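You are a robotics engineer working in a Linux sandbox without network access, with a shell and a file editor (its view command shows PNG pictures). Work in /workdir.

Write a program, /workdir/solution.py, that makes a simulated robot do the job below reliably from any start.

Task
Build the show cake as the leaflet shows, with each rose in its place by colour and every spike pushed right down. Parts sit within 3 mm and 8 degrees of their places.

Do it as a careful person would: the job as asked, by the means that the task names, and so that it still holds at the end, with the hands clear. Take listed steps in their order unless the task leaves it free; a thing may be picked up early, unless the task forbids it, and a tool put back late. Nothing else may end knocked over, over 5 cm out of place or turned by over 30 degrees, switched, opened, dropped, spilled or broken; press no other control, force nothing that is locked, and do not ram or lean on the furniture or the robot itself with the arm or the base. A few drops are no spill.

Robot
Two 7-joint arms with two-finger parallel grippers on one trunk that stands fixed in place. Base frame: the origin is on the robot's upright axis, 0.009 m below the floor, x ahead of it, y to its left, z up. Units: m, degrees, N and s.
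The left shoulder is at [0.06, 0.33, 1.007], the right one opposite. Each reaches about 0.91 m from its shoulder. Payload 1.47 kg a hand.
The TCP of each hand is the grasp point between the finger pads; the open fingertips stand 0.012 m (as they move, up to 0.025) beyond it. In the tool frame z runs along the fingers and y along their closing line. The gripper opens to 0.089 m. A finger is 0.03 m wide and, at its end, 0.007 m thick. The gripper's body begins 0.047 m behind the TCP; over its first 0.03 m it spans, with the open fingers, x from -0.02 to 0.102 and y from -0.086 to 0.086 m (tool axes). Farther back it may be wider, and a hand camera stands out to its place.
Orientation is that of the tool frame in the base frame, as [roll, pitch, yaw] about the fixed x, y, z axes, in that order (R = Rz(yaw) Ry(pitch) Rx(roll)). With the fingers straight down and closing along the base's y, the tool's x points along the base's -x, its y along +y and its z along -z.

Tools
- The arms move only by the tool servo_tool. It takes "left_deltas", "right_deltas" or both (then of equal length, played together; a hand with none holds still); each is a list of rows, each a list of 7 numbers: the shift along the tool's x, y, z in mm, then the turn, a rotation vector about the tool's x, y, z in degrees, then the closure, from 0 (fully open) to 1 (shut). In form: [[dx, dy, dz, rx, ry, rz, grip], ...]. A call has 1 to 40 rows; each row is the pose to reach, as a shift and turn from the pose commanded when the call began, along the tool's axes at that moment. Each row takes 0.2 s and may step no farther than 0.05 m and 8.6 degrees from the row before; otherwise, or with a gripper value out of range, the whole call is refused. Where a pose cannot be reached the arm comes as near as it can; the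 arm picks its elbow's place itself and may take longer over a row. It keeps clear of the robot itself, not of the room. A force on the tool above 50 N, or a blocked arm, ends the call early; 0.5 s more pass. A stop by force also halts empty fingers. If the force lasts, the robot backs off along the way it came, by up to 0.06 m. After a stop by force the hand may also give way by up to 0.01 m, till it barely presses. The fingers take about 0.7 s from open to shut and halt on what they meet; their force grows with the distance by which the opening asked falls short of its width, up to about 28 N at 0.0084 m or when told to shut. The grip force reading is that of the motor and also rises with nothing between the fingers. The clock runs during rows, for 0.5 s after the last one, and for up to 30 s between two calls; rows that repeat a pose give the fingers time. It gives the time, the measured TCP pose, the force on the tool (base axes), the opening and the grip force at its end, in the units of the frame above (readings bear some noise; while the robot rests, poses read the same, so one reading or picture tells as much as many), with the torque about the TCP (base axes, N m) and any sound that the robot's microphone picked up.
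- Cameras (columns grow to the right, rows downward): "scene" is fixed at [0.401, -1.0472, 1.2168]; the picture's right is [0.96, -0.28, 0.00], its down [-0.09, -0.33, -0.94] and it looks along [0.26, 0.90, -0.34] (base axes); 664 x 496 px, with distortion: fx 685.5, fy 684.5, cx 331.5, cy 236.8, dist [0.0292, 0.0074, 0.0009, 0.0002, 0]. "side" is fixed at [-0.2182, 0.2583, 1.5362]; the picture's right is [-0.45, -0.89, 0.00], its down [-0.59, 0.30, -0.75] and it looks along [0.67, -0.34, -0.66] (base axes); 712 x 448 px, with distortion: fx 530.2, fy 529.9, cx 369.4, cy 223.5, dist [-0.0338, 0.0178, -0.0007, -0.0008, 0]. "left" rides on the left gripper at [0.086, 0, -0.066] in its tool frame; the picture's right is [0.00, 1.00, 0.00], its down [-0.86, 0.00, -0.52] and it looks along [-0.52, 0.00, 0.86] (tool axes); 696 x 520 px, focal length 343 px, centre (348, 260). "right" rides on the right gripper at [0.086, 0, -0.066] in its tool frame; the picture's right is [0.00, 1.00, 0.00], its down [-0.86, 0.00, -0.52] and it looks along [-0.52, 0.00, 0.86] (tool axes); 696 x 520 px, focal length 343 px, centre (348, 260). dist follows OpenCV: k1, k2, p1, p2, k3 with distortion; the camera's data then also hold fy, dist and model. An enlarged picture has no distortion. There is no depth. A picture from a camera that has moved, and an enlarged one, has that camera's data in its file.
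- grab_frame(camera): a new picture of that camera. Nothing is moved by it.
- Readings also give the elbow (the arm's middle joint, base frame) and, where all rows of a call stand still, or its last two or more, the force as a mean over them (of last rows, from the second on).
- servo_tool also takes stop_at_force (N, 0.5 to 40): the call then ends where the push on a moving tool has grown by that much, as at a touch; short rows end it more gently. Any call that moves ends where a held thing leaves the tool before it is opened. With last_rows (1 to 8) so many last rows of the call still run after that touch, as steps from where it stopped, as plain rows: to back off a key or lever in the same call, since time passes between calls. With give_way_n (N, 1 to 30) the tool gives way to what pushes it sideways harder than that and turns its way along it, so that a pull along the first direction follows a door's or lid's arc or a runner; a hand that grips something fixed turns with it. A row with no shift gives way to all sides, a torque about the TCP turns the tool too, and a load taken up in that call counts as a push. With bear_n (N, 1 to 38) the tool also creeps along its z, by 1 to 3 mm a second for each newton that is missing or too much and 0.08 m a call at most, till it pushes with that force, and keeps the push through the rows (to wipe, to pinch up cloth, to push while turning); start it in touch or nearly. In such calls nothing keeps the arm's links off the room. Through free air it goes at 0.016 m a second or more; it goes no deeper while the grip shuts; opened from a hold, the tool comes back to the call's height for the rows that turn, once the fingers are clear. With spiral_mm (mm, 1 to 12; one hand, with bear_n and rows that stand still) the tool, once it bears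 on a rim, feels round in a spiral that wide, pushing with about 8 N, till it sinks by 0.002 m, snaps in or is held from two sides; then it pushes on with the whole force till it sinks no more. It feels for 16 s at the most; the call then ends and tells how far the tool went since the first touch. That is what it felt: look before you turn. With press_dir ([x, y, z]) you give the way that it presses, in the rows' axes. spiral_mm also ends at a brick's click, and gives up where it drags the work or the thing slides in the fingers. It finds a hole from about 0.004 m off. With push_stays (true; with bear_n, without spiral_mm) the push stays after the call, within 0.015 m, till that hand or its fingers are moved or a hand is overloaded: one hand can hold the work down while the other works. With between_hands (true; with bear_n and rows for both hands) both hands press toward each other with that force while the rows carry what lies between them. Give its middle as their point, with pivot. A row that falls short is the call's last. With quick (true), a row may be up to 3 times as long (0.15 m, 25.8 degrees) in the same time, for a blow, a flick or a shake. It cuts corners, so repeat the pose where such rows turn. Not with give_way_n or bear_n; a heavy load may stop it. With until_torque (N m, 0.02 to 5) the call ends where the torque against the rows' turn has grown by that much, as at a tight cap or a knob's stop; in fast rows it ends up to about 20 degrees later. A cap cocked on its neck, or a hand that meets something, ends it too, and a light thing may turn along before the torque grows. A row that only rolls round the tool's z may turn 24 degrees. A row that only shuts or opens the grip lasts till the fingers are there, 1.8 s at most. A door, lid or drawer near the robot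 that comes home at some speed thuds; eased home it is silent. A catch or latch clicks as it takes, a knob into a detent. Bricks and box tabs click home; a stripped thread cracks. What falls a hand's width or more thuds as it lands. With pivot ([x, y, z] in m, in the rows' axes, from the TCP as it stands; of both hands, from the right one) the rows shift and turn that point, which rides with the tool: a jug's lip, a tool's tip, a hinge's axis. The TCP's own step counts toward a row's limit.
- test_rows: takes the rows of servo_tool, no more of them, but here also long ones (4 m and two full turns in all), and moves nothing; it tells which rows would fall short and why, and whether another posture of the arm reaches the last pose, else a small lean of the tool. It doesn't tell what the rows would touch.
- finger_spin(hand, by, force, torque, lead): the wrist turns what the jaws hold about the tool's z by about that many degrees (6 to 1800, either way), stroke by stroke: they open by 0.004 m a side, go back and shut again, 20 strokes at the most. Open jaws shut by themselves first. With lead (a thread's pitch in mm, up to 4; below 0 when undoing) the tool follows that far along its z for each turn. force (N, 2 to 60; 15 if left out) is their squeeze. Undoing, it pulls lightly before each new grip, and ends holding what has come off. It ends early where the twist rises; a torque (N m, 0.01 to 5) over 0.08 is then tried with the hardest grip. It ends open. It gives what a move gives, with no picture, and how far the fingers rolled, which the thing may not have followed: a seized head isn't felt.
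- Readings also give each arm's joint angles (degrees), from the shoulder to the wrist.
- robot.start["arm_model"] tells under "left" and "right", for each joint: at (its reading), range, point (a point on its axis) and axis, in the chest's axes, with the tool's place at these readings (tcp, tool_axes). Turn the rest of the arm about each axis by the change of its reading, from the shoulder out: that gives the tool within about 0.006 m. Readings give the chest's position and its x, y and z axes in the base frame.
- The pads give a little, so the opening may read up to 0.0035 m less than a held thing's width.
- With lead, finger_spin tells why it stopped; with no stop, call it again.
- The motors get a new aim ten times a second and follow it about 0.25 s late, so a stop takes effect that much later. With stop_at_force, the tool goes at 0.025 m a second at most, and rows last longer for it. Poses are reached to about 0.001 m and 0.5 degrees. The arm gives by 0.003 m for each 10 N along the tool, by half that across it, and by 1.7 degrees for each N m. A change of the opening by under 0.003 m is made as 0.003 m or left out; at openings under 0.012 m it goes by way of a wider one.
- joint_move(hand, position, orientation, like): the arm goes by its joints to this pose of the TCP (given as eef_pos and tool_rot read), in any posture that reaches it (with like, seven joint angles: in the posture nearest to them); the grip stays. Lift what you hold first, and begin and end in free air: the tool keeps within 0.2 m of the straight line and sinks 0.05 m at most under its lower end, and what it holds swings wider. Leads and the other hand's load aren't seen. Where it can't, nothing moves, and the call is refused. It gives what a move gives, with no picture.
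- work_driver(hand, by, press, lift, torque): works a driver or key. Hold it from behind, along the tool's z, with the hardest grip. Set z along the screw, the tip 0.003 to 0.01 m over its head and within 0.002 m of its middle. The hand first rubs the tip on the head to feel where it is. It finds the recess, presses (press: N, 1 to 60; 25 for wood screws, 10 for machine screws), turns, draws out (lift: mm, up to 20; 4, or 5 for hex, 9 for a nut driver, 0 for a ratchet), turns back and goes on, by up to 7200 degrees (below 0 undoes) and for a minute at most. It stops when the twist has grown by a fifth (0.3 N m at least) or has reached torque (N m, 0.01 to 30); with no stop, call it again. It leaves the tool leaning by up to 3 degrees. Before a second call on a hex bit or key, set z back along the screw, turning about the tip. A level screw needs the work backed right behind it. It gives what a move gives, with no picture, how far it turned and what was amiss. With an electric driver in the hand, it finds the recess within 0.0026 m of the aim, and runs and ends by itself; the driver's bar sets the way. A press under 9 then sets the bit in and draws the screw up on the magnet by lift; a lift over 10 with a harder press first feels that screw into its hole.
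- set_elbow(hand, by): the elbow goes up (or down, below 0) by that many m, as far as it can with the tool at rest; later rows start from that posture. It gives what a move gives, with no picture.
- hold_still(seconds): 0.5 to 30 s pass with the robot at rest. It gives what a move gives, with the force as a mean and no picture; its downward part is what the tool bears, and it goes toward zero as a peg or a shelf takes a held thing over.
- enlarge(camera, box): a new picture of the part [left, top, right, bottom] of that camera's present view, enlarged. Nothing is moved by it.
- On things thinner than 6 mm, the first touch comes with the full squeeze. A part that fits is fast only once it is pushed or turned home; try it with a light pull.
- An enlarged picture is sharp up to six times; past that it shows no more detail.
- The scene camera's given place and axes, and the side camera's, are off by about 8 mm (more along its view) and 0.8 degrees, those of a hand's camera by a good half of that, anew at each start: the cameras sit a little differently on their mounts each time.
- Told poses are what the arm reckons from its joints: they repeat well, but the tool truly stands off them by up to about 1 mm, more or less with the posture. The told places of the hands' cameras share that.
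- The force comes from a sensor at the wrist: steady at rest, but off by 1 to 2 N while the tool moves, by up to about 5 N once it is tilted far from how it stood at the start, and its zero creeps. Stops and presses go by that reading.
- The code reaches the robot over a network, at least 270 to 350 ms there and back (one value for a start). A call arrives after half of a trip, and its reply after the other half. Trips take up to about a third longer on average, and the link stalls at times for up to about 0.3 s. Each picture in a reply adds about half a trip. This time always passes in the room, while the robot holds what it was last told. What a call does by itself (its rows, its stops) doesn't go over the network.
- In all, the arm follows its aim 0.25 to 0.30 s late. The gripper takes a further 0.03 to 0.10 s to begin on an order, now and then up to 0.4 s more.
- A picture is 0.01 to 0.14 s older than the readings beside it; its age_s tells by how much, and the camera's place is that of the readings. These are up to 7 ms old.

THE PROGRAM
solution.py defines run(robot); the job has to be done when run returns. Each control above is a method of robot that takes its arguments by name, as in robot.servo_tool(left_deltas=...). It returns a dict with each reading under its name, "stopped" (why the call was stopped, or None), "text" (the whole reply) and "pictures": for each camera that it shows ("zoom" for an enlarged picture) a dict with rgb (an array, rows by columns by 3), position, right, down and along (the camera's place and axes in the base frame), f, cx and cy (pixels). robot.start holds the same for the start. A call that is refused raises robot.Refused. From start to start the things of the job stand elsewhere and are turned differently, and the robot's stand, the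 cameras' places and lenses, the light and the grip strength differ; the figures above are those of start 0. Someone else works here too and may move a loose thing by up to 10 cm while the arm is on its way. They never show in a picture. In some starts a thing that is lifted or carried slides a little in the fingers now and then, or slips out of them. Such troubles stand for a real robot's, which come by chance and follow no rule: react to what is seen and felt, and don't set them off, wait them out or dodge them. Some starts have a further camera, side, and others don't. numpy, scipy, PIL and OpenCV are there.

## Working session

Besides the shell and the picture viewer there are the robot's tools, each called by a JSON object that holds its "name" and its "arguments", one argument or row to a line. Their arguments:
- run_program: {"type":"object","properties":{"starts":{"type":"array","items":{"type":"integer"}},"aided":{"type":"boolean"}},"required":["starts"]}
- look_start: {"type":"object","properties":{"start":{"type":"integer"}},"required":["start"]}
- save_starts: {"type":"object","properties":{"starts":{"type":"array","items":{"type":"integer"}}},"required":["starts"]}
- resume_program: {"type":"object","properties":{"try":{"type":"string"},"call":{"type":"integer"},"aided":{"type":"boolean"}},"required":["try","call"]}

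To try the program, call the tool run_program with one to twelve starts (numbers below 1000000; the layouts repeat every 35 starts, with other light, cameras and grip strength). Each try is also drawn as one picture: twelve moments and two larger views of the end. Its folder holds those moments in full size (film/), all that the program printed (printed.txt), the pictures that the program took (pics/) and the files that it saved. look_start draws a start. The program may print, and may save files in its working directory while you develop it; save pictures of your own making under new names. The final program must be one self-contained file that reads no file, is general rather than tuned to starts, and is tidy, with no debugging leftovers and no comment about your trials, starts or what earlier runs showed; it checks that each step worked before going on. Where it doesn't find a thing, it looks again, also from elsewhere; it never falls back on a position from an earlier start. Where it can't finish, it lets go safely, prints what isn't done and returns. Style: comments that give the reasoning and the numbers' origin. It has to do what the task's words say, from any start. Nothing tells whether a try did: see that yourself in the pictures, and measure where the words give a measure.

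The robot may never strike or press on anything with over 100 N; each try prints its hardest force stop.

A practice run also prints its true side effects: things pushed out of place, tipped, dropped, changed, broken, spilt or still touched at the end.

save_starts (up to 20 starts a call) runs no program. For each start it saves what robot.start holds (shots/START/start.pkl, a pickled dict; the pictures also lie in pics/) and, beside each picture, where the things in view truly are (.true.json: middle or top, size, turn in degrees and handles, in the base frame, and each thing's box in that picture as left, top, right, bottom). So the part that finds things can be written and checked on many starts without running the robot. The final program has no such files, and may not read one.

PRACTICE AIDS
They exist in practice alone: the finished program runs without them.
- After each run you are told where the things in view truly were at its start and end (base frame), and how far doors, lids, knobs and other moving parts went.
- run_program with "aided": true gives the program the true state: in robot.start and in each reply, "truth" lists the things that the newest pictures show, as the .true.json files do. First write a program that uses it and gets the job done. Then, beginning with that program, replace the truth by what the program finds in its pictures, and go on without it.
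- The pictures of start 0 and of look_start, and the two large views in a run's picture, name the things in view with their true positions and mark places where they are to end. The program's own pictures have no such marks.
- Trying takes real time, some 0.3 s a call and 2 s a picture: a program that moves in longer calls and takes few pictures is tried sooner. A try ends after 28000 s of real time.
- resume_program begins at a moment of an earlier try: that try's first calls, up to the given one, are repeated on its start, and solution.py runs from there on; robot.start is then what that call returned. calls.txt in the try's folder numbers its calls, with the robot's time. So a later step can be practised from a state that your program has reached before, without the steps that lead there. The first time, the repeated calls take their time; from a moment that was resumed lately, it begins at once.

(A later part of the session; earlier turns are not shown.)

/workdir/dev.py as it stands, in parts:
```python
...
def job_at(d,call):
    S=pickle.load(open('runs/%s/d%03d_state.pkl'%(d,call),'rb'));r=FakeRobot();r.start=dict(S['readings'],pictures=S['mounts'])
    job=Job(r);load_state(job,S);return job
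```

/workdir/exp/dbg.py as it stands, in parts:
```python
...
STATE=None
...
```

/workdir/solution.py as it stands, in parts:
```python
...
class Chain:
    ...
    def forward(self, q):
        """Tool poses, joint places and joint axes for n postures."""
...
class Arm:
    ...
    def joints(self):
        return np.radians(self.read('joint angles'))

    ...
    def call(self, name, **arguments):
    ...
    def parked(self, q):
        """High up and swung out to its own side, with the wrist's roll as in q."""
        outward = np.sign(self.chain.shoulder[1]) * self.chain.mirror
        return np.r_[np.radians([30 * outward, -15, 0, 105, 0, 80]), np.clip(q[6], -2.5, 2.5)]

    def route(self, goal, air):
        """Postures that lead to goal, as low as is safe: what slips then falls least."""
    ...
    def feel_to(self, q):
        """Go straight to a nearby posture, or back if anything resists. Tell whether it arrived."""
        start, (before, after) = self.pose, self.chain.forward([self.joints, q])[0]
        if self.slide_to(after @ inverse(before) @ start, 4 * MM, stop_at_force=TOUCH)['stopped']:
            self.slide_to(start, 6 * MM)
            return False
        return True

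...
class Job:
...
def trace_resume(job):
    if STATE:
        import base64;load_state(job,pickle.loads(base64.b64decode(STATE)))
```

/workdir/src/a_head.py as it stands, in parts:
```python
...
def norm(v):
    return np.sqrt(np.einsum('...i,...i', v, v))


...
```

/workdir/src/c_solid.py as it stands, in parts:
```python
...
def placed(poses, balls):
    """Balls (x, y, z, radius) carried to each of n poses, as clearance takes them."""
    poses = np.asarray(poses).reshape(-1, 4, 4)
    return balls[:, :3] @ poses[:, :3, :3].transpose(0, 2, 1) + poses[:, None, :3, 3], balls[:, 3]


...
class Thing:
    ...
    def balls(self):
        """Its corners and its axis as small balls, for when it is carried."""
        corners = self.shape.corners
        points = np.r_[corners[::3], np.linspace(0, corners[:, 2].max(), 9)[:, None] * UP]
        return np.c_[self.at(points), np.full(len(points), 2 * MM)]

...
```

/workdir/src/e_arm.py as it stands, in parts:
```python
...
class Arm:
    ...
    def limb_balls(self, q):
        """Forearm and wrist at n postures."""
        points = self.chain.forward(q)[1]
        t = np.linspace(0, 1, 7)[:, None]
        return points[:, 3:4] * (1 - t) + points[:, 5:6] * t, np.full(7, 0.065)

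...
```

View /workdir/runs/031_start111/film.png

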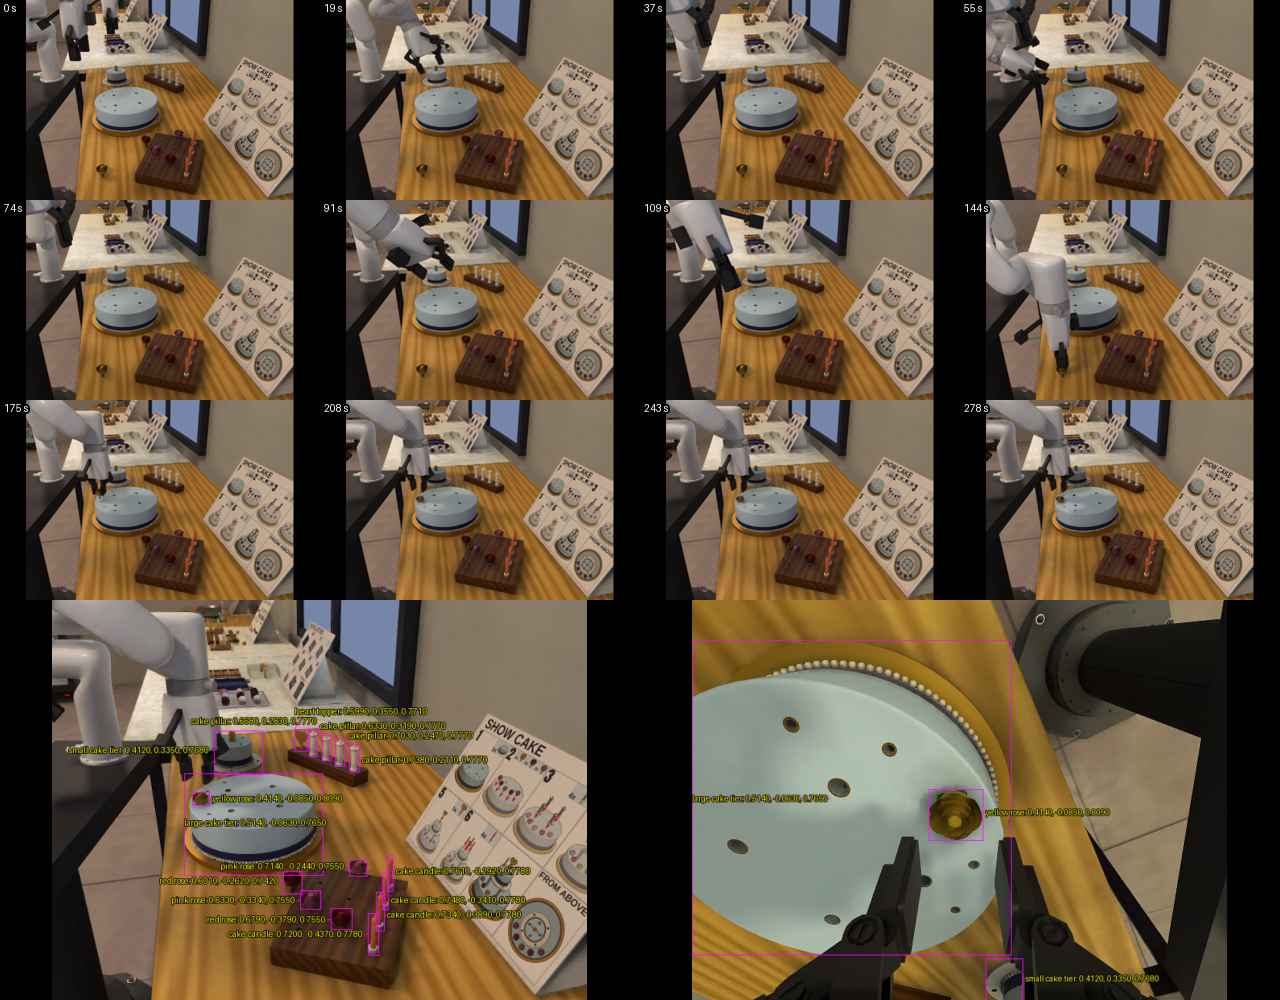

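```bash
cd /workdir && cat resume.sh build.sh; cat src/i_job.py
```

```text
# usage: sh resume.sh 010_start0 123
sh build.sh; echo "STATE='$(base64 -w0 runs/$1/d$2_state.pkl)'" >> solution.py
cat src/[a-z]_*.py exp/dbg.py > solution.py; python3 -c "import ast;ast.parse(open('solution.py').read())"; d=old/b$(date +%d%H%M%S); mkdir -p $d; cp src/*.py $d; date
# --------------------------------------------------------------------- job

ENTERED = 2 * MM  # a tip that has sunk this far is in the hole's mouth, not on the icing
ENGAGED = 6 * MM  # this deep in its hole, a part stands by itself
STUCK = 2.5 * MM  # a push that ends this much short has surely not got home
PROUD = 'stands proud'

# Where to look, as x and y from the large tier (m), and from which azimuth and tilt.
# Together they show all of the table that the hands reach, each part of it several times.
SURVEY_STATIONS = {
    'left': [(0.03, 0.03, 100, 20), (0.15, 0.22, 150, 20), (0.13, 0.42, 190, 30),
             (0.03, 0.35, 110, 25), (-0.1, 0.4, 180, 10), (0.03, 0.33, 200, 30),
             (-0.12, 0.2, 180, 5)],
    'right': [(0.05, 0, 250, 15), (0.2, -0.22, 190, 30), (-0.15, -0.22, 180, 5),
              (-0.03, -0.35, 130, 25), (-0.15, -0.46, 200, 10), (0.2, -0.4, 170, 30),
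              (-0.03, -0.35, 270, 25), (0.06, -0.48, 100, 10)]}


def straightened(part):
    """The part upright if it is nearly so, or else with its x axis level if it is round."""
    kind = part.shape
    if np.radians(part.tilt) * kind.radius < 5 * MM + 2 * kind.core.rough:
        tip = part.core - part.size * kind.core.middle * UP
        return part.posed(level(np.r_[tip, part.yaw]))
    if kind.period:
        return part
    upright = level(np.r_[part.pose[:3, 3], heading(part.axis) + 90])
    return part.posed(upright @ turn('x', part.tilt))


def fault(part, home):
    """What is wrong with a part that should be at home.

    A part near its place can only be that low with its spike in the hole, and then the hole
    holds it within the task's 3 mm and 8 degrees. So the height is judged most strictly.
    """
    off, period = part.core - home.core, part.shape.period
    if norm(off[:2]) > 4 * MM + 0.2 * max(off[2], 0) or part.tilt > 8:
        return 'stands askew'
    if period and abs(wrap(part.yaw - home.yaw, period)) > 6:
        return 'is turned'
    if off[2] > 1.5 * MM + part.shape.core.rough / 3:
        return PROUD
    return None


def in_fingers(part, jaws, views, others):
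    """A held part as the pictures show it.

    Flat pads let it shift between them and turn about their closing line, jaws, but little else.
    """
    kind, axis = part.shape, part.axis
    across, grip = unit(np.cross(jaws, axis)), part.at(kind.grips[0][0] * MM * UP)
    about = frame(grip, np.c_[across, jaws, np.cross(across, jaws)])
    in_pads = inverse(frame(grip, np.c_[across, np.cross(axis, across), axis])) @ part.pose

    def fitted(start, shift, lean, blur):
        skew = 0.4 if kind.radius > 0.03 else 5  # a rose's short rim can sit askew between them
        spin = min(lean, 4) if kind.period else 0
        doubt = [shift, min(shift, 2 * MM), shift, min(lean, skew), lean, spin]
        fit = start.posed(best_move([start], views, others, about, doubt, blur) @ start.pose)
        return worth(fit, views, others), fit

    part = part.posed(about @ in_pads)
    shifts = frame(grid(range(-20, 21, 4), [0], range(-20, 21, 4)) @ about[:3, :3].T * MM)
    starts = best_first(scanned(part.posed(about @ pivot @ in_pads), shifts, views, others, 3 * MM)
                        for pivot in turn('y', np.arange(-96, 97, 8)))
    merit, seen = fitted(part, MM, 0.4, 1.5 * MM)
    slid = [fitted(start, 8 * MM, 10, 3 * MM) for start in (part, *starts[:2])]
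    trace('   slid?', merit, *[(m, fit.tilt) for m, fit in slid])
    # Noise can pass for a small tilt, so a slide counts only if it fits clearly better.
    seen = best_first([(merit + 0.04 * agreement([seen], views, others)[1], seen), *slid])[0]
    return spun(seen, views, others)


def near_home(home, views, others):
    """A part let go at its place, as the pictures show it: at any depth, or fallen over."""
    kind = home.shape
    lean = 3 if kind.radius > 0.03 else 0.5  # a round bloom hardly shows a lean
    fits = [refined(home.posed(shifted(home.pose, up * UP)), views, others, 3 * MM, lean=lean)
            for up in np.arange(0, kind.spike, 7 * MM)]
    fits = [max(fits, key=lambda fit: agreement([fit], views, others)[0])]
    if kind.rests[1:]:
        icing = home.at(kind.spike * UP)[2]
        fits.append(searched(kind, home.size, home.core, views, others, icing, kind.rests[1:]))
    return max(fits, key=lambda fit: worth(fit, views, others))


def face(arm, sights, blockers, tilt, covered, useless=()):
    """Point the camera at the sights: square to the covered views, away from the useless ones."""
    target = sights.mean(0)
    ways = grid(np.arange(0, 360, 15), (20, 35, 50, 62, 72))
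    rays = np.array([direction(*way) for way in ways])
    costs = ((ways[:, 1] - tilt) / 25) ** 2
    costs += [6 * hidden(sights, target + 0.3 * ray, blockers, 2 * MM).mean() for ray in rays]
    for view in covered:
        costs += 2.5 * np.cos(np.radians(ways[:, 0] - heading(view.eye - target))) ** 4
    for view in (*covered, *useless):
        costs += 3 * np.maximum(rays @ unit(view.eye - target), 0) ** 12
    near_enough = norm(target + 0.3 * rays - arm.chain.shoulder) < 0.85
    arm.aim(target, rays[near_enough], costs[near_enough], (0.22, 0.29, 0.38))


class Job:
    def __init__(self, robot):
        self.table, readings = Table(), dict(robot.start)
        self.arms = [Arm(robot, side, readings, self.table) for side in ('left', 'right')]
        self.left, self.right = self.arms
        self.left.other, self.right.other = self.right, self.left
        self.surveys = 0
        self.jammed = set()  # the places where pressing did not help

    def nearest_arm(self, thing):
        return min(self.arms, key=lambda arm: norm(arm.chain.shoulder - thing.middle))

    # Finding things.

    def find_large_tier(self):
        top = 0.82  # a cake on a table of the usual height; calibration finds the true one
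        for x, y in itertools.product((0.52, 0.63, 0.4), (-0.08, 0.1, -0.28, 0.3)):
            arm = self.left if y > 0.15 else self.right
            arm.other.park()
            rays = [direction(180, tilt) for tilt in (10, 30)]
            arm.aim(np.array([x, y, top]), rays, [0, 1], (0.36, 0.45))
            tier = spot_large_tier(arm.picture(), top)
            if tier:
                return tier
        raise Setback('the large tier is nowhere to be seen')

    def get_bearings(self):
        """Step 1: the large tier stands ready. Its holes calibrate both hand cameras."""
        tier = self.find_large_tier()
        # The parts are at most 0.12 m high; behind the tier stands the leaflet.
        foot, behind = tier.pose[:3, 3], Piece(None, grid((110, 600), (-900, 900), (0, 310)))
        self.table.unseen = [floor_at(foot[2] + 0.125), Thing(Shape([behind]), frame(foot))]
        sightings = []
        for arm in (self.right, self.left):
            arm.other.park()
            sightings += sight_holes(arm, tier)
        self.table.cake = calibrate(self.arms, sightings, tier)

    def survey(self):
        """Look over the whole table, each time from other sides."""
        views = []
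        for arm in [arm for arm in self.arms if not arm.held]:
            arm.get_ready(FULL_OPENING)
            for x, y, azimuth, tilt in SURVEY_STATIONS[arm.side]:
                target = self.table.cake.pose[:3, 3] + (x, y, 0.03)
                ray = direction(azimuth + 70 * self.surveys, tilt)
                rays = [unit(ray + k * unit(arm.chain.shoulder - target)) for k in (0, 0.3, 0.8, 2)]
                distance = max(0.42, self.table.skyline(target, target) - target[2] + 0.2)
                try:
                    arm.aim(target, rays, range(len(rays)), (distance, distance + 0.08))
                except Setback:
                    continue
                views.append(arm.picture())
        self.surveys += 1
        trace_dump('survey', views=views, cake=self.table.cake, seated=list(self.table.seated.values()), places=[p.name for p in self.table.seated])
        self.table.update(views, [arm.held.shape for arm in self.arms if arm.held])
        trace_fit('survey', views, self.table.things(), self.table.things())

    def inspect(self, part):
        """Measure a loose part from near, just before it is taken."""
        table, kind = self.table, part.shape
        arm = self.nearest_arm(part)
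        arm.other.park()
        seen, others, views = part, table.things(part), []
        for enough in (None, 0.55, 0.45, 0.38):
            face(arm, seen.at(kind.corners[::9]), [seen, *others], 45, views)
            views.append(arm.close_up(part.middle, kind.radius + 0.025))
            if not enough:
                continue
            fits = [refined(part, views, others, kind.blur),
                    searched(kind, part.size, part.core, views, others, table.height, kind.rests)]
            seen = spun(max(fits, key=lambda fit: worth(fit, views, others)), views, others)
            share = agreement([seen], views, others)[0] * table.possible(seen, part)
            trace_fit('inspect', views, [seen], others, (seen.middle - part.middle) / MM, part.tilt, seen.tilt)
            # In two pictures a bloom can hide its spike, so a new tilt takes a third.
            if share > enough and (len(views) > 2 or angle(seen.axis, part.axis) < 30):
                part.pose = straightened(seen).pose
                if kind in (PINK_ROSE, RED_ROSE):
                    part.shape = rose_kind(seen, views)
                return
            if share < 0.3:
                break
        table.loose.remove(part)
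        table.phantoms.append(part)
        raise Surprise(f'the {kind.name} is not where it was seen')

    def anchored(self, view, place, part):
        """Shift the view's camera so that the cake is just where it is thought to be.

        The arms' readings are off by a millimetre or so, more than a hole allows. After this
        shift a part is measured against the cake itself, whichever hand's camera looks.
        """
        kinds = [PILLAR if place is TIER_PLACE else place.tier]
        if part.foot < self.table.mouth(place)[2]:  # its own hole is filled
            kinds += [place.kind, CANDLE]
        anchors = [thing for thing in self.table.built if thing.shape in kinds]
        others = [part, *self.table.things(*anchors)]
        about, doubt = frame(self.table.mouth(place), view.pose[:3, :3]), [4 * MM] * 2 + [0] * 4
        view.shift = -best_move(anchors, [view], others, about, doubt, 3 * MM, roughest=0)[:3, 3]
        share, length = agreement(anchors, [view], others, 0.7 * MM, roughest=0)
        trace('   anchor', view.arm.side, view.shift / MM, share, round(length))
        return share > 0.5 and length > 14

    def cake_gone(self, arm, part):
        """Whether a wide picture shows that the cake has left: then no hand need go nearer."""
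        share, length = agreement(self.table.built, [arm.picture()], [part], 2 * MM)
        trace('gone?', share, length)
        return share < 0.25 and length > 150

    def watch(self, arm, place, part, sights, radius, fit, sides=2):
        """Measure a part at its place with either hand's camera, by fit(pictures).

        It looks on till pictures from that many sides show both the sights and the part plainly.
        """
        views, plain, tried, lost = [], [], [], 0
        seen, others = part, self.table.things()
        blockers, middle = [part, arm.hand(), *others], (part.middle + sights.mean(0)) / 2

        def helps(view):
            apart = [abs(wrap(heading(view.eye - middle) - heading(other.eye - middle), 180))
                     for other in plain]
            return (min(apart, default=90) > 70 / sides
                    and hidden(sights, view.eye, blockers + view.hands).mean() < 0.4)

        for eyes, move in [(arm, False), (arm.other, False)] + [(arm.other, True)] * (sides + 2):
            if move:
                try:
                    face(eyes, sights, blockers, 50, plain, tried)
                except Surprise:
                    raise
                except Setback:
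                    break
            else:
                outlook = eyes.outlook()
                in_view = outlook.shows(middle, 40) and norm(outlook.eye - middle) < 0.42
                if not (in_view and (eyes.held or helps(outlook))):
                    continue
            tried.append(eyes.close_up(middle, radius))
            if not self.anchored(tried[-1], place, part):
                trace_fit('lost', tried[-1:], [self.table.tier(place), part], others)
                lost += move
                if not views and (lost == 2 or self.cake_gone(eyes, part)):
                    break
                continue
            views.append(tried[-1])
            seen, plain = fit(views) if len(views) > 1 else part, []
            for view in views:
                if helps(view) and (seen is part or agreement([seen], [view], others)[0] > 0.5):
                    plain.append(view)
            if len(plain) >= sides:
                break
        if not views:
            raise Surprise('the cake is not where it was seen')
        seen = fit(views) if seen is part else seen
        trace_fit('held' if arm.held else 'check', views, [seen], others, (seen.pose - part.pose)[:3, 3] / MM if arm.held else (seen.middle - part.middle) / MM, seen.tilt, unlevel(inverse(part.pose) @ seen.pose)[3])
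        return seen if agreement([seen], plain or views, others)[0] > 0.35 else None

    # Moving things.

    def approach(self, plan):
        plan.arm.failed_poses.append(plan.tool)  # until it has worked
        plan.arm.get_ready(plan.opening)
        plan.arm.travel_to_any([plan.posture])

    def pick(self, plan, part):
        arm, rise = plan.arm, headroom(part, plan.tool)
        if not part.shape.period:
            part.pose = plan.tool @ inverse(plan.grasp.pose)
        self.approach(plan)
        # A last look: it may have been moved while the hand was on its way.
        views = [arm.close_up(part.middle, part.shape.radius + 0.015)]
        others = self.table.things(part)
        move = best_move([part], views, others, frame(part.middle), [3 * MM] * 2 + [0] * 4, 3 * MM)
        part.pose = move @ part.pose
        share, length = agreement([part], views, others)
        trace_fit('last', views, [part], others, move[:3, 3] / MM)
        if share < 0.3 and length > 20 or norm(move[:3, 3]) > 6 * MM:
            raise Surprise(f'the {part.shape.name} has been moved')
        tool = move @ plan.tool
        try:
            if (arm.slide_to(shifted(tool, 0.8 * rise * UP), 5 * MM, stop_at_force=TOUCH)['stopped']
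                    or arm.slide_to(tool, 3 * MM, stop_at_force=TOUCH)['stopped']):
                if arm.pose[2, 3] > tool[2, 3] + 3 * MM:
                    raise Surprise(f'the fingers met something over the {part.shape.name}')
                arm.slide(MM * UP)
            arm.set_opening(0, rows=4)
            if not 0.6 * plan.grasp.width < arm.opening < plan.grasp.width + 5 * MM:
                arm.set_opening(plan.opening)
                raise Surprise(f'the fingers missed the {part.shape.name}')
            self.table.loose.remove(part)
            arm.failed_poses.pop()
            arm.held, arm.held_width = part.posed(inverse(arm.pose) @ part.pose), arm.opening
        finally:
            arm.slide((tool[2, 3] + rise - arm.pose[2, 3]) * UP, 6 * MM)

    def carry(self, arm, goals):
        """Bring what the arm holds over the best of the goals, and tell which."""
        tools, rise = goals.poses @ inverse(arm.held.pose), headroom(arm.carried, arm.pose)
        if not len(tools):
            raise Setback('there is no room on the table')
        obstacles = nearby(self.table.obstacles(), tools[:, :3, 3])
        # The part never sits just as planned, so the fingers may have to do with less room.
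        openings = arm.opening, arm.opening + RELEASE
        costs, postures = landings(arm, tools, openings, obstacles, rise, least=-MM)
        costs += goals.costs + 0.1 * np.abs(postures - arm.joints).max(1)
        fitting = goals.spins % (arm.held.shape.period or 1) == 0
        order = [i for i in np.argsort(costs) if costs[i] < np.inf and fitting[i]]

        def roomy(i):
            """The posture over a goal, a little aside if the load would pass close by something."""
            poses = shifted(tools[i], np.r_[[rise * UP], ring(0.018, range(0, 360, 30), rise)])
            gaps = np.min([clearance(obstacles, *placed(shifted(poses, height * UP), arm.balls()))
                           for height in (0, 0.02, 0.04, 0.06)], 0)
            q, arrived = arm.chain.solve(poses, postures[i])
            return q[0 if gaps[0] > 8 * MM else np.argmax(gaps + arrived)]

        arm.other.park()
        return goals.poses[order[arm.travel_to_any(map(roomy, order))]]

    def let_go(self, arm):
        part, arm.held = arm.carried, None
        arm.set_opening(max(arm.opening + RELEASE, 14 * MM), rows=3)
        arm.slide(headroom(part, arm.pose) * UP, 6 * MM)
        return part

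    def lay_down(self, arm, goals):
        tool = self.carry(arm, goals) @ inverse(arm.held.pose)
        for height, step in ((0.02, 4 * MM), (0, 2 * MM)):
            arm.slide_to(shifted(tool, height * UP), step, stop_at_force=TOUCH)
        self.table.loose.append(self.let_go(arm))

    def line_up(self, arm, place, sides):
        """See how the part sits in the fingers. Gives the tool pose with its tip on its hole."""
        part, kind, mouth = arm.carried, place.kind, self.table.mouth(place)
        if place is TIER_PLACE:
            among_pillars = ring(0.04, range(0, 360, 90), LARGE_TOP + 0.02)
            sights = np.r_[part.at(CANDLE_HOLES), self.table.cake.at(among_pillars)]
        else:
            around = range(0, 360, 60)
            sights = np.r_[mouth + ring(5 * MM, around), part.at(ring(4 * MM, around, -MM))]
        others = self.table.things()
        seen = self.watch(arm, place, part, sights, 1.1 * kind.radius + 0.015,
                          lambda views: in_fingers(part, arm.pose[:3, 1], views, others), sides)
        if not seen:
            raise Setback(f'the {kind.name} cannot be made out in the fingers')
        arm.held.pose = inverse(arm.pose) @ seen.pose
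        yaw = heading((inverse(along(mouth, seen.axis)) @ seen.pose)[:3, 0])
        if kind.period:
            yaw -= wrap(yaw - self.table.cake.yaw, kind.period)
        return level(np.r_[mouth, yaw]) @ inverse(arm.held.pose)

    def push_in(self, arm, tool, full):
        """Go down from the tool pose by full, or till something resists.

        Gives the depth if the hole has taken the spike; if not, the hand comes up again.
        """
        # The joints have some slack: two short steps take it up in the way of the push.
        for height in (5 * MM, 2.5 * MM):
            arm.slide_to(shifted(tool, height * UP), 2 * MM, stop_at_force=TOUCH)
        weight = arm.weigh()
        for push in (TOUCH, 6, 8):  # spikes are a tight fit: firmer, once they are in the hole
            give = 0.3 * MM * push  # the arm yields by that much
            arm.slide_to(shifted(tool, (MM - full - give) * UP), MM, stop_at_force=push)
            depth = tool[2, 3] - arm.pose[2, 3]
            trace('   depth', depth / MM, 'of', full / MM, (arm.pose - tool)[:2, 3] / MM, push, arm.read('ft_force'))
            if not ENTERED < depth < full - give:
                break
        if depth < ENGAGED:
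            arm.slide(4 * MM * UP, 2 * MM)
            # A wedged spike takes its tier along, and would tip it over if pulled any farther.
            if depth < ENTERED or arm.weigh() < weight + 0.7:
                return None
            trace('WEDGED')
            arm.slide(-6 * MM * UP, MM, stop_at_force=2 * TOUCH)
        return depth

    def insert(self, arm, place):
        """Push the held part's spike down its hole and let go. Gives the arm that ends over it."""
        home, tool, misses = self.table.home(place), None, 0
        spike = home.size * place.kind.spike
        for _ in range(6):
            if tool is None:
                goal = self.carry(arm, seat_goals(home))
                waiting, short = arm.pose, goal[2, 3] - home.pose[2, 3]
                tool = shifted(goal, (spike - short) * UP) @ inverse(arm.held.pose)
                full = spike - short if short > MM else spike + MM
            try:
                arm.slide_to(shifted(tool, HOVER * UP), 4 * MM, stop_at_force=TOUCH)
                before, tool = tool, self.line_up(arm, place, 3 if misses else 2)
                swing = angle(tool[:3, :3].T, before[:3, :3].T).max()
                if norm((tool - before)[:3, 3]) > 5 * MM or swing > 8:
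                    tool = None  # it sits far from as planned: the fingers' room needs a new check
                    continue
                # A hole takes the tip from 1.5 mm off, so a ring of tries covers over twice that.
                for offset in [np.zeros(3), *ring(2.2 * MM, range(0, 360, 60) if misses else [])]:
                    depth = self.push_in(arm, shifted(tool, offset), full)
                    if depth:
                        part = self.let_go(arm)
                        return (self.press(part, 6) or arm) if depth < full - STUCK else arm
                misses += 1
            finally:
                if arm.held:
                    arm.slide_to(waiting, 4 * MM, stop_at_force=TOUCH)
        raise Setback(f'{place.name} does not go in')

    def press(self, part, force):
        """Push a part down that sticks in its hole: pulled out, it could lift its tier along.

        Gives the arm that did it, if one could.
        """
        # The small tier would tip, and the heart's thin edge could wedge between the fingertips.
        if part.shape in (SMALL_TIER, HEART):
            return None
        plan = plan_press(self.arms, part, self.table.obstacles())
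        if not plan:
            return None
        self.table.loose.append(part)
        self.approach(plan)
        self.table.loose.remove(part)
        above = plan.arm.pose
        plan.arm.slide_to(shifted(plan.tool, 3 * MM * UP), 4 * MM, stop_at_force=TOUCH)
        plan.arm.slide(-(part.size * part.shape.spike + 5 * MM) * UP, MM, stop_at_force=force)
        trace('pressed', (plan.arm.pose - plan.tool)[:3, 3] / MM)
        plan.arm.slide_to(above, 6 * MM)
        return plan.arm

    def check(self, arm, place):
        """Look whether the part ended at its place, and press it home if it stands proud."""
        home, others, kind = self.table.home(place), self.table.things(), place.kind
        sights = home.at(kind.corners[:, 2].max() * UP + ring(0.012, range(0, 360, 60), 2 * MM))
        sides = 3 if kind is HEART else 2  # seen from its front, the heart hardly shows a turn
        self.table.unchecked = [home]
        for force in (6, 12, 20, None):
            seen = self.watch(arm, place, home, sights, max(0.075, 2 * kind.radius) * 1.1,
                              lambda views: near_home(home, views, others), sides)
            if not seen:
                raise Surprise(f'{place.name} is not in its place')
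            self.table.unchecked, wrong = [], fault(seen, home)
            # Right down, its collar would hold it upright. In doubt, one light push does no harm.
            off = seen.middle - home.middle
            doubt = force == 6 and not wrong and (off[2] > 1.3 * MM or norm(off[:2]) > 2.3 * MM)
            arm = self.press(seen, force) if doubt or force and wrong == PROUD else None
            if not arm:
                break
        if wrong:
            self.table.loose.append(seen)
            self.jammed.add(place)
            raise Setback(f'{place.name} {wrong}')
        self.table.seated[place] = straightened(seen) if place is TIER_PLACE else home

    def seat(self, plan, part, place):
        self.pick(plan, part)
        try:
            arm = self.insert(plan.arm, place)
        except Surprise:
            if not plan.arm.held:
                raise
            self.survey()  # the free hand looks for what has changed
            arm = self.insert(plan.arm, place)
        self.check(arm, place)

    def add_a_part(self, places):
        """Fill one of the open places of a step, or at least bring a part nearer to that."""
        table = self.table
        parts = [part for part in table.loose if part.shape in {place.kind for place in places}]
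        if not parts:
            table.phantoms.clear()
            raise Surprise(f'the part for {places[0].name} is nowhere to be seen')

        def awkwardness(part):
            """What lies on the cake goes first, then what stands upright and free."""
            away = part.middle - table.cake.middle
            room = clearance(table.things(part), part.core[None], 0)
            return part.tilt / 1000 - min(room, 0.035) - (norm(away[:2]) < 0.13) + 0.01 * norm(away)

        for part in sorted(parts, key=awkwardness):
            self.inspect(part)
            # The hole that it stands in, if any; else the farthest, which near parts would hide.
            suited = [place for place in places if place.kind is part.shape]
            suited.sort(key=lambda place: (not part.overlaps(table.home(place)),
                                           -norm(table.mouth(place))))
            for place in suited:
                home = table.home(place)
                wrong = fault(part, home)
                if not wrong or wrong == PROUD and place not in self.jammed:  # it is in already
                    table.loose.remove(part)
                    return self.check(self.nearest_arm(part), place)
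                plan = plan_transfer(self.arms, part, seat_goals(home), table.obstacles(part))
                trace_plan(place.name, plan, part)
                if plan:
                    return self.seat(plan, part, place)
            # No one grasp will do, as for a rose on its head: lay it down better first.
            goals = rest_goals(table, part, self.nearest_arm(table.cake).chain.shoulder)
            plan = suited and plan_transfer(self.arms, part, goals, table.obstacles(part))
            trace_plan('relay', plan, part)
            if plan:
                self.pick(plan, part)
                return self.lay_down(plan.arm, goals)
        raise Surprise(f'no hand can take the part for {places[0].name}')

    def empty_hands(self):
        for arm in self.arms:
            if arm.held:
                goals = rest_goals(self.table, arm.carried, arm.chain.shoulder, anyhow=True)
                self.lay_down(arm, goals)

    def build(self):
        """Work through the steps. After a setback, go on from whatever the cameras then show."""
        stale, failures, most = True, 0, 0
        trace(stale := not self.table.loose)
        while self.table.open_places() and failures <= 10:
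            trace_state(self)
            try:
                self.empty_hands()
                if not self.table.cake:
                    self.get_bearings()
                if stale:
                    self.survey()
                    stale = False
                self.add_a_part(self.table.open_places())
                if not self.table.open_places():
                    # The heart turns easily, and two candles bring the fingers close by it.
                    self.check(self.nearest_arm(self.table.seated.pop(HEART_PLACE)), HEART_PLACE)
            except Setback as setback:
                print(f'Setback: {setback}.')
                trace('SETBACK', setback)
                stale |= isinstance(setback, Surprise)
            except (ValueError, IndexError, cv2.error) as error:
                print(f'Setback: what the cameras show makes no sense ({error}).')
                trace('EXCEPTION', __import__('traceback').format_exc())
                stale = True
            failures = 0 if len(self.table.seated) > most else failures + 1
            most = max(most, len(self.table.seated))


def run(robot):
    job = Job(robot)
    trace_resume(job)
    job.build()
    for tidy in (job.empty_hands, job.left.park, job.right.park):
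        try:
            tidy()
        except Setback as setback:
            print(f'Setback: {setback}.')
    undone = [place.name for place in PLACES if place not in job.table.seated]
    print('Not done: ' + ', '.join(undone) if undone else 'The cake is built.')
```

```bash
cd /workdir && cp solution.py old/solution_031.py && sh resume.sh 031_start111 106 && cat >> solution.py <<'E'

def run(robot):
    job=Job(robot);trace_resume(job)
    L,R=job.arms
    def jm(arm,q,label):
        pose=arm.chain.forward(q)[0][0]
        angles = Rotation.from_matrix(pose[:3, :3]).as_euler('xyz', degrees=True)
        try:
            r=arm.call('joint_move', hand=arm.side, position=pose[:3, 3].tolist(),orientation=angles.tolist(), like=np.degrees(q).tolist())
            print(label,'OK',r['stopped'],np.degrees(arm.joints).round());return True
        except Refusal as e: print(label,e)
    g=R.parked(R.joints)
    q0=R.joints.copy()
    for k in (.25,.12,.06,.03):
        q=q0+k*(g-q0);print(k,R.chain.forward(q)[0][0][:3,3])
        if jm(R,q,'right %.2f'%k): break
    for i in range(6):
        if jm(R,g,'right all'): break
        q=R.joints+.1*(g-R.joints)
        print('feel',R.feel_to(q),R.pose[:3,3],np.degrees(R.joints).round(),R.readings['text'][:300])
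E
```

```text
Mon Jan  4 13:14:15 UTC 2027
```

{"name": "resume_program", "arguments": {
  "try": "031_start111",
  "call": 106
}}

```text
start 111: the program crashed; ended at 202 s after 0 calls; force stops 0; side effects: none; picture: runs/032_start111/film.png
truly, at the start (base frame, m): large cake tier middle [0.514, -0.063, 0.765], turned -77.0 degrees; cake pillar middle [0.633, 0.319, 0.777], turned -46.0 degrees; cake pillar middle [0.668, 0.283, 0.777], turned -46.0 degrees; cake pillar middle [0.703, 0.247, 0.777], turned -46.0 degrees; cake pillar middle [0.738, 0.211, 0.777], turned -46.0 degrees; pink rose middle [0.633, -0.334, 0.755], turned -106.0 degrees; red rose middle [0.601, -0.262, 0.742], turned 55.0 degrees; yellow rose middle [0.48, -0.407, 0.742], turned -52.0 degrees; red rose middle [0.679, -0.379, 0.755], turned 104.0 degrees; pink rose middle [0.714, -0.244, 0.755], turned -88.0 degrees; small cake tier middle [0.412, 0.335, 0.768], turned 139.0 degrees; cake candle middle [0.761, -0.292, 0.778], turned -106.0 degrees; cake candle middle [0.748, -0.341, 0.778], turned -106.0 degrees; cake candle middle [0.734, -0.389, 0.778], turned -106.0 degrees; cake candle middle [0.72, -0.437, 0.778], turned -106.0 degrees; heart topper middle [0.599, 0.355, 0.771], turned -46.0 degrees
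truly, at the end (base frame, m): large cake tier middle [0.514, -0.063, 0.765], turned -77.0 degrees; cake pillar middle [0.633, 0.319, 0.777], turned -46.0 degrees; cake pillar middle [0.668, 0.283, 0.777], turned -46.0 degrees; cake pillar middle [0.703, 0.247, 0.777], turned -46.0 degrees; cake pillar middle [0.738, 0.211, 0.777], turned -46.0 degrees; pink rose middle [0.633, -0.334, 0.755], turned -106.0 degrees; red rose middle [0.601, -0.262, 0.742], turned 55.0 degrees; yellow rose middle [0.414, -0.085, 0.809], turned -3.0 degrees; red rose middle [0.679, -0.379, 0.755], turned 104.0 degrees; pink rose middle [0.714, -0.244, 0.755], turned -88.0 degrees; small cake tier middle [0.412, 0.335, 0.768], turned 139.0 degrees; cake candle middle [0.761, -0.292, 0.778], turned -106.0 degrees; cake candle middle [0.748, -0.341, 0.778], turned -106.0 degrees; cake candle middle [0.734, -0.389, 0.778], turned -106.0 degrees; cake candle middle [0.72, -0.437, 0.778], turned -106.0 degrees; heart topper middle [0.599, 0.355, 0.771], turned -46.0 degrees
Traceback (most recent call last):
  File "solution.py", line 2309, in run
    job=Job(robot);trace_resume(job)
  File "solution.py", line 1801, in __init__
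    self.arms = [Arm(robot, side, readings, self.table) for side in ('left', 'right')]
                 ~~~^^^^^^^^^^^^^^^^^^^^^^^^^^^^^^^^^^^
  File "solution.py", line 786, in __init__
    self.mount = inverse(self.chain.tool) @ camera_pose(robot.start['pictures'][side])
                                                        ~~~~~~~~~~~~~~~~~~~~~~~^^^^^^
KeyError: 'left'
```

```bash
cd /workdir && cat >> exp/dbg.py <<'E'
def patch_start(robot):
    if STATE:
        import base64;S=pickle.loads(base64.b64decode(STATE))
        robot.start=dict(dict(S['readings'],**robot.start),pictures=S['mounts'],arm_model=S['readings']['arm_model'])
_run=run
def run(robot):
    patch_start(robot);_run(robot)
E
cat > exp/probe.py <<'E'

def run(robot):
    patch_start(robot);job=Job(robot);trace_resume(job)
    L,R=job.arms
    def jm(arm,q,label):
        pose=arm.chain.forward(q)[0][0]
        angles = Rotation.from_matrix(pose[:3, :3]).as_euler('xyz', degrees=True)
        try:
            r=arm.call('joint_move', hand=arm.side, position=pose[:3, 3].tolist(),orientation=angles.tolist(), like=np.degrees(q).tolist())
            print(label,'OK',r['stopped'],np.degrees(arm.joints).round());return True
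        except Refusal as e: print(label,e)
    g=R.parked(R.joints)
    q0=R.joints.copy()
    for k in (.25,.12,.06,.03):
        q=q0+k*(g-q0);print(k,R.chain.forward(q)[0][0][:3,3])
        if jm(R,q,'right %.2f'%k): break
    for i in range(6):
        if jm(R,g,'right all'): break
        q=R.joints+.1*(g-R.joints)
        print('feel',R.feel_to(q),R.pose[:3,3],np.degrees(R.joints).round(),R.readings['text'][:100])
E
sh resume.sh 031_start111 106 && cat exp/probe.py >> solution.py
```

```text
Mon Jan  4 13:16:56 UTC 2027
```

{"name": "resume_program", "arguments": {
  "try": "031_start111",
  "call": 106
}}

```text
start 111: the program ran to its end; ended at 224 s after 14 calls; force stops 0; side effects: none; picture: runs/033_start111/film.png
truly, at the start (base frame, m): large cake tier middle [0.514, -0.063, 0.765], turned -77.0 degrees; cake pillar middle [0.633, 0.319, 0.777], turned -46.0 degrees; cake pillar middle [0.668, 0.283, 0.777], turned -46.0 degrees; cake pillar middle [0.703, 0.247, 0.777], turned -46.0 degrees; cake pillar middle [0.738, 0.211, 0.777], turned -46.0 degrees; pink rose middle [0.633, -0.334, 0.755], turned -106.0 degrees; red rose middle [0.601, -0.262, 0.742], turned 55.0 degrees; yellow rose middle [0.48, -0.407, 0.742], turned -52.0 degrees; red rose middle [0.679, -0.379, 0.755], turned 104.0 degrees; pink rose middle [0.714, -0.244, 0.755], turned -88.0 degrees; small cake tier middle [0.412, 0.335, 0.768], turned 139.0 degrees; cake candle middle [0.761, -0.292, 0.778], turned -106.0 degrees; cake candle middle [0.748, -0.341, 0.778], turned -106.0 degrees; cake candle middle [0.734, -0.389, 0.778], turned -106.0 degrees; cake candle middle [0.72, -0.437, 0.778], turned -106.0 degrees; heart topper middle [0.599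, 0.355, 0.771], turned -46.0 degrees
truly, at the end (base frame, m): large cake tier middle [0.514, -0.063, 0.765], turned -77.0 degrees; cake pillar middle [0.633, 0.319, 0.777], turned -46.0 degrees; cake pillar middle [0.668, 0.283, 0.777], turned -46.0 degrees; cake pillar middle [0.703, 0.247, 0.777], turned -46.0 degrees; cake pillar middle [0.738, 0.211, 0.777], turned -46.0 degrees; pink rose middle [0.633, -0.334, 0.755], turned -106.0 degrees; red rose middle [0.601, -0.262, 0.742], turned 55.0 degrees; yellow rose middle [0.414, -0.085, 0.809], turned -3.0 degrees; red rose middle [0.679, -0.379, 0.755], turned 104.0 degrees; pink rose middle [0.714, -0.244, 0.755], turned -88.0 degrees; small cake tier middle [0.412, 0.335, 0.768], turned 139.0 degrees; cake candle middle [0.761, -0.292, 0.778], turned -106.0 degrees; cake candle middle [0.748, -0.341, 0.778], turned -106.0 degrees; cake candle middle [0.734, -0.389, 0.778], turned -106.0 degrees; cake candle middle [0.72, -0.437, 0.778], turned -106.0 degrees; heart topper middle [0.599, 0.355, 0.771], turned -46.0 degrees
0.25 [ 0.486 -0.187  0.945]
right 0.25 joint_move was refused: it found no way there; nothing moved
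0.12 [ 0.453 -0.129  0.911]
right 0.12 OK None [ 10.  -2.  17. 129.   0.  52. 142.]
right all joint_move was refused: it found no way there; nothing moved
feel True [ 0.477 -0.168  0.934] [  7.  -3.  14. 127.   0.  55. 142.] time: 207.8
left_eef_pos: [0.1858, -0.1282, 1.0049]
left_tool_rot: [-161.3, 41.5, -145.0]
left_ft_fo
right all joint_move was refused: it found no way there; nothing moved
feel True [ 0.494 -0.205  0.955] [  4.  -5.  12. 125.   0.  57. 142.] time: 211.4
left_eef_pos: [0.1857, -0.1282, 1.0049]
left_tool_rot: [-161.3, 41.5, -145.0]
left_ft_fo
right all joint_move was refused: it found no way there; nothing moved
feel True [ 0.504 -0.239  0.974] [  2.  -6.   9. 123.   0.  60. 142.] time: 214.8
left_eef_pos: [0.1858, -0.1282, 1.0049]
left_tool_rot: [-161.3, 41.5, -145.0]
left_ft_fo
right all joint_move was refused: it found no way there; nothing moved
feel True [ 0.511 -0.271  0.992] [  0.  -7.   7. 121.  -0.  62. 142.] time: 218.1
left_eef_pos: [0.1857, -0.1282, 1.0049]
left_tool_rot: [-161.3, 41.5, -145.0]
left_ft_fo
right all joint_move was refused: it found no way there; nothing moved
feel True [ 0.515 -0.301  1.008] [  5.  -7.  -0. 119.  -1.  64. 143.] time: 221.1
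left_eef_pos: [0.1858, -0.1282, 1.0049]
left_tool_rot: [-161.3, 41.5, -145.0]
left_ft_fo
right all joint_move was refused: it found no way there; nothing moved
feel True [ 0.517 -0.328  1.022] [  3.  -8.  -2. 118.  -2.  65. 143.] time: 223.9
left_eef_pos: [0.1858, -0.1282, 1.0049]
left_tool_rot: [-161.3, 41.5, -145.0]
left_ft_fo
```

```bash
cd /workdir && cat > exp/probe.py <<'E'

def run(robot):
    patch_start(robot);job=Job(robot);trace_resume(job)
    L,R=job.arms
    def jm(arm,q,label):
        pose=arm.chain.forward(q)[0][0]
        angles = Rotation.from_matrix(pose[:3, :3]).as_euler('xyz', degrees=True)
        try:
            r=arm.call('joint_move', hand=arm.side, position=pose[:3, 3].tolist(),orientation=angles.tolist(), like=np.degrees(q).tolist())
            print(label,'OK',r['stopped'],np.degrees(arm.joints).round());return True
        except Refusal as e: print(label,e)
    g=R.parked(R.joints)
    print('camera',(L.pose@L.mount)[:3,3])
    for i in range(10):
        q=R.joints+(g-R.joints)/(10-i)
        if not jm(R,q,'right step %d'%i):
            print('feel',R.feel_to(q),R.pose[:3,3],np.degrees(R.joints).round())
    gl=L.parked(L.joints)
    r=L.route(gl,.02);print('route',np.degrees(r).round())
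    for i in range(6):
        if jm(L,r[0],'left all'): break
        q=L.joints+.05*(r[0]-L.joints)
        if not jm(L,q,'left step'): print('feel',L.feel_to(q),L.pose[:3,3],np.degrees(L.joints).round())
E
sh resume.sh 031_start111 106 && cat exp/probe.py >> solution.py
```

```text
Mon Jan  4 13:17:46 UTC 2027
```

{"name": "resume_program", "arguments": {
  "try": "031_start111",
  "call": 106
}}

```text
start 111: the program ran to its end; ended at 242 s after 19 calls; force stops 0; side effects: none; picture: runs/034_start111/film.png
truly, at the start (base frame, m): large cake tier middle [0.514, -0.063, 0.765], turned -77.0 degrees; cake pillar middle [0.633, 0.319, 0.777], turned -46.0 degrees; cake pillar middle [0.668, 0.283, 0.777], turned -46.0 degrees; cake pillar middle [0.703, 0.247, 0.777], turned -46.0 degrees; cake pillar middle [0.738, 0.211, 0.777], turned -46.0 degrees; pink rose middle [0.633, -0.334, 0.755], turned -106.0 degrees; red rose middle [0.601, -0.262, 0.742], turned 55.0 degrees; yellow rose middle [0.48, -0.407, 0.742], turned -52.0 degrees; red rose middle [0.679, -0.379, 0.755], turned 104.0 degrees; pink rose middle [0.714, -0.244, 0.755], turned -88.0 degrees; small cake tier middle [0.412, 0.335, 0.768], turned 139.0 degrees; cake candle middle [0.761, -0.292, 0.778], turned -106.0 degrees; cake candle middle [0.748, -0.341, 0.778], turned -106.0 degrees; cake candle middle [0.734, -0.389, 0.778], turned -106.0 degrees; cake candle middle [0.72, -0.437, 0.778], turned -106.0 degrees; heart topper middle [0.599, 0.355, 0.771], turned -46.0 degrees
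truly, at the end (base frame, m): large cake tier middle [0.514, -0.063, 0.765], turned -77.0 degrees; cake pillar middle [0.633, 0.319, 0.777], turned -46.0 degrees; cake pillar middle [0.668, 0.283, 0.777], turned -46.0 degrees; cake pillar middle [0.703, 0.247, 0.777], turned -46.0 degrees; cake pillar middle [0.738, 0.211, 0.777], turned -46.0 degrees; pink rose middle [0.633, -0.334, 0.755], turned -106.0 degrees; red rose middle [0.601, -0.262, 0.742], turned 55.0 degrees; yellow rose middle [0.414, -0.085, 0.809], turned -3.0 degrees; red rose middle [0.679, -0.379, 0.755], turned 104.0 degrees; pink rose middle [0.714, -0.244, 0.755], turned -88.0 degrees; small cake tier middle [0.412, 0.335, 0.768], turned 139.0 degrees; cake candle middle [0.761, -0.292, 0.778], turned -106.0 degrees; cake candle middle [0.748, -0.341, 0.778], turned -106.0 degrees; cake candle middle [0.734, -0.389, 0.778], turned -106.0 degrees; cake candle middle [0.72, -0.437, 0.778], turned -106.0 degrees; heart topper middle [0.599, 0.355, 0.771], turned -46.0 degrees
camera [ 0.087 -0.172  0.995]
right step 0 OK None [ 10.  -2.  18. 130.   0.  52. 142.]
right step 1 OK None [  7.  -3.  15. 127.   1.  55. 142.]
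right step 2 joint_move was refused: it found no way there; nothing moved
feel True [ 0.495 -0.21   0.959] [  4.  -5.  11. 124.   0.  58. 142.]
right step 3 joint_move was refused: it found no way there; nothing moved
feel True [ 0.509 -0.259  0.986] [  1.  -6.   8. 121.   0.  61. 142.]
right step 4 joint_move was refused: it found no way there; nothing moved
feel True [ 0.515 -0.31   1.014] [  4.  -8.  -1. 119.  -1.  64. 143.]
right step 5 joint_move was refused: it found no way there; nothing moved
feel True [ 0.514 -0.361  1.042] [  6.  -9.  -8. 116.  -2.  67. 144.]
right step 6 joint_move was refused: it found no way there; nothing moved
feel True [ 0.506 -0.414  1.069] [  6. -11. -15. 113.  -4.  71. 145.]
right step 7 joint_move was refused: it found no way there; nothing moved
feel True [ 0.489 -0.464  1.097] [  3. -13. -18. 111.  -4.  74. 146.]
right step 8 joint_move was refused: it found no way there; nothing moved
feel True [ 0.465 -0.508  1.126] [  4. -15. -24. 108.  -7.  78. 148.]
right step 9 joint_move was refused: it found no way there; nothing moved
feel True [ 0.436 -0.547  1.152] [  4. -18. -28. 105. -10.  81. 150.]
route [[-30. -15.   0. 105.   0.  80. -42.]]
left all OK None [-29. -15.  -1. 105.   0.  80. -42.]
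```

```bash
cd /workdir && grep -n "def rod" -A14 src/c_solid.py; grep -n "def clearance" -A14 src/c_solid.py; grep -n "column()\|links(" src/*.py; cat rep.py; cat > t4.py <<'E'
from dev import *
job=job_at('031_start111',106)
L,R=job.arms
c,r=placed(L.pose,L.balls());c=c.reshape(-1,3)
d=norm((c-R.chain.shoulder)[:,:2])-r;i=np.argsort(d)[:5];print(d[i],c[i])
c,r=L.limb_balls(L.joints);c=c[0];d=norm((c-R.chain.shoulder)[:,:2])-r;print(d,c[-1])
E
python3 t4.py
```

```text
4:def rod(a, b, radius):
5-    def distance(p):
6-        t = np.clip((p - a) @ (b - a) / max((b - a) @ (b - a), 1e-12), 0, 1)
7-        return norm(p - a - t[..., None] * (b - a)) - radius
8-    return distance
9-
10-
11-def floor_at(height):
12-    return lambda p: p[..., 2] - height
13-
14-
15-def padded(obstacle, by):
16-    return lambda p: obstacle(p) - by
17-
18-
19:def clearance(obstacles, centres, radii):
20-    """The least gap between the obstacles and each of n sets of balls."""
21-    return np.min([(obstacle(centres) - radii).min(-1) for obstacle in obstacles], 0, initial=1)
22-
23-
24-def placed(poses, balls):
25-    """Balls (x, y, z, radius) carried to each of n poses, as clearance takes them."""
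26-    poses = np.asarray(poses).reshape(-1, 4, 4)
27-    return balls[:, :3] @ poses[:, :3, :3].transpose(0, 2, 1) + poses[:, None, :3, 3], balls[:, 3]
28-
29-
30-class Piece:
31-    """A convex lump of one colour, given in mm. The true outline strays from it by rough."""
32-
33-    def __init__(self, colour, corners, rough=0.0):
src/e_arm.py:108:    def links(self, q):
src/e_arm.py:112:        return ([self.column(), rod(points[0], points[3], 0.08), rod(points[3], points[5], 0.08)]
src/e_arm.py:117:        return [*self.table.obstacles(), self.column(), *other.links(other.joints), other.hand(),
src/h_plan.py:56:    robot = [arm.column(), *arm.other.links(arm.other.parked(arm.other.joints))]
def rep(f,a,b,cnt=1):
    s=open(f).read(); assert s.count(a)>=1,('missing',a[:60]); assert cnt!=1 or s.count(a)==1,('many',a[:60]); open(f,'w').write(s.replace(a,b))
def between(f,a,b,new):
    s=open(f).read(); i=s.index(a); j=s.index(b,i+1) if b else len(s); open(f,'w').write(s[:i]+new+s[j:])
[0.127 0.129 0.129 0.131 0.133] [[ 0.032 -0.15   1.161]
 [ 0.057 -0.146  1.136]
 [ 0.008 -0.153  1.186]
 [ 0.08  -0.174  0.997]
 [ 0.081 -0.143  1.111]]
[0.521 0.465 0.408 0.352 0.296 0.24  0.184] [ 0.03  -0.082  1.206]
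```

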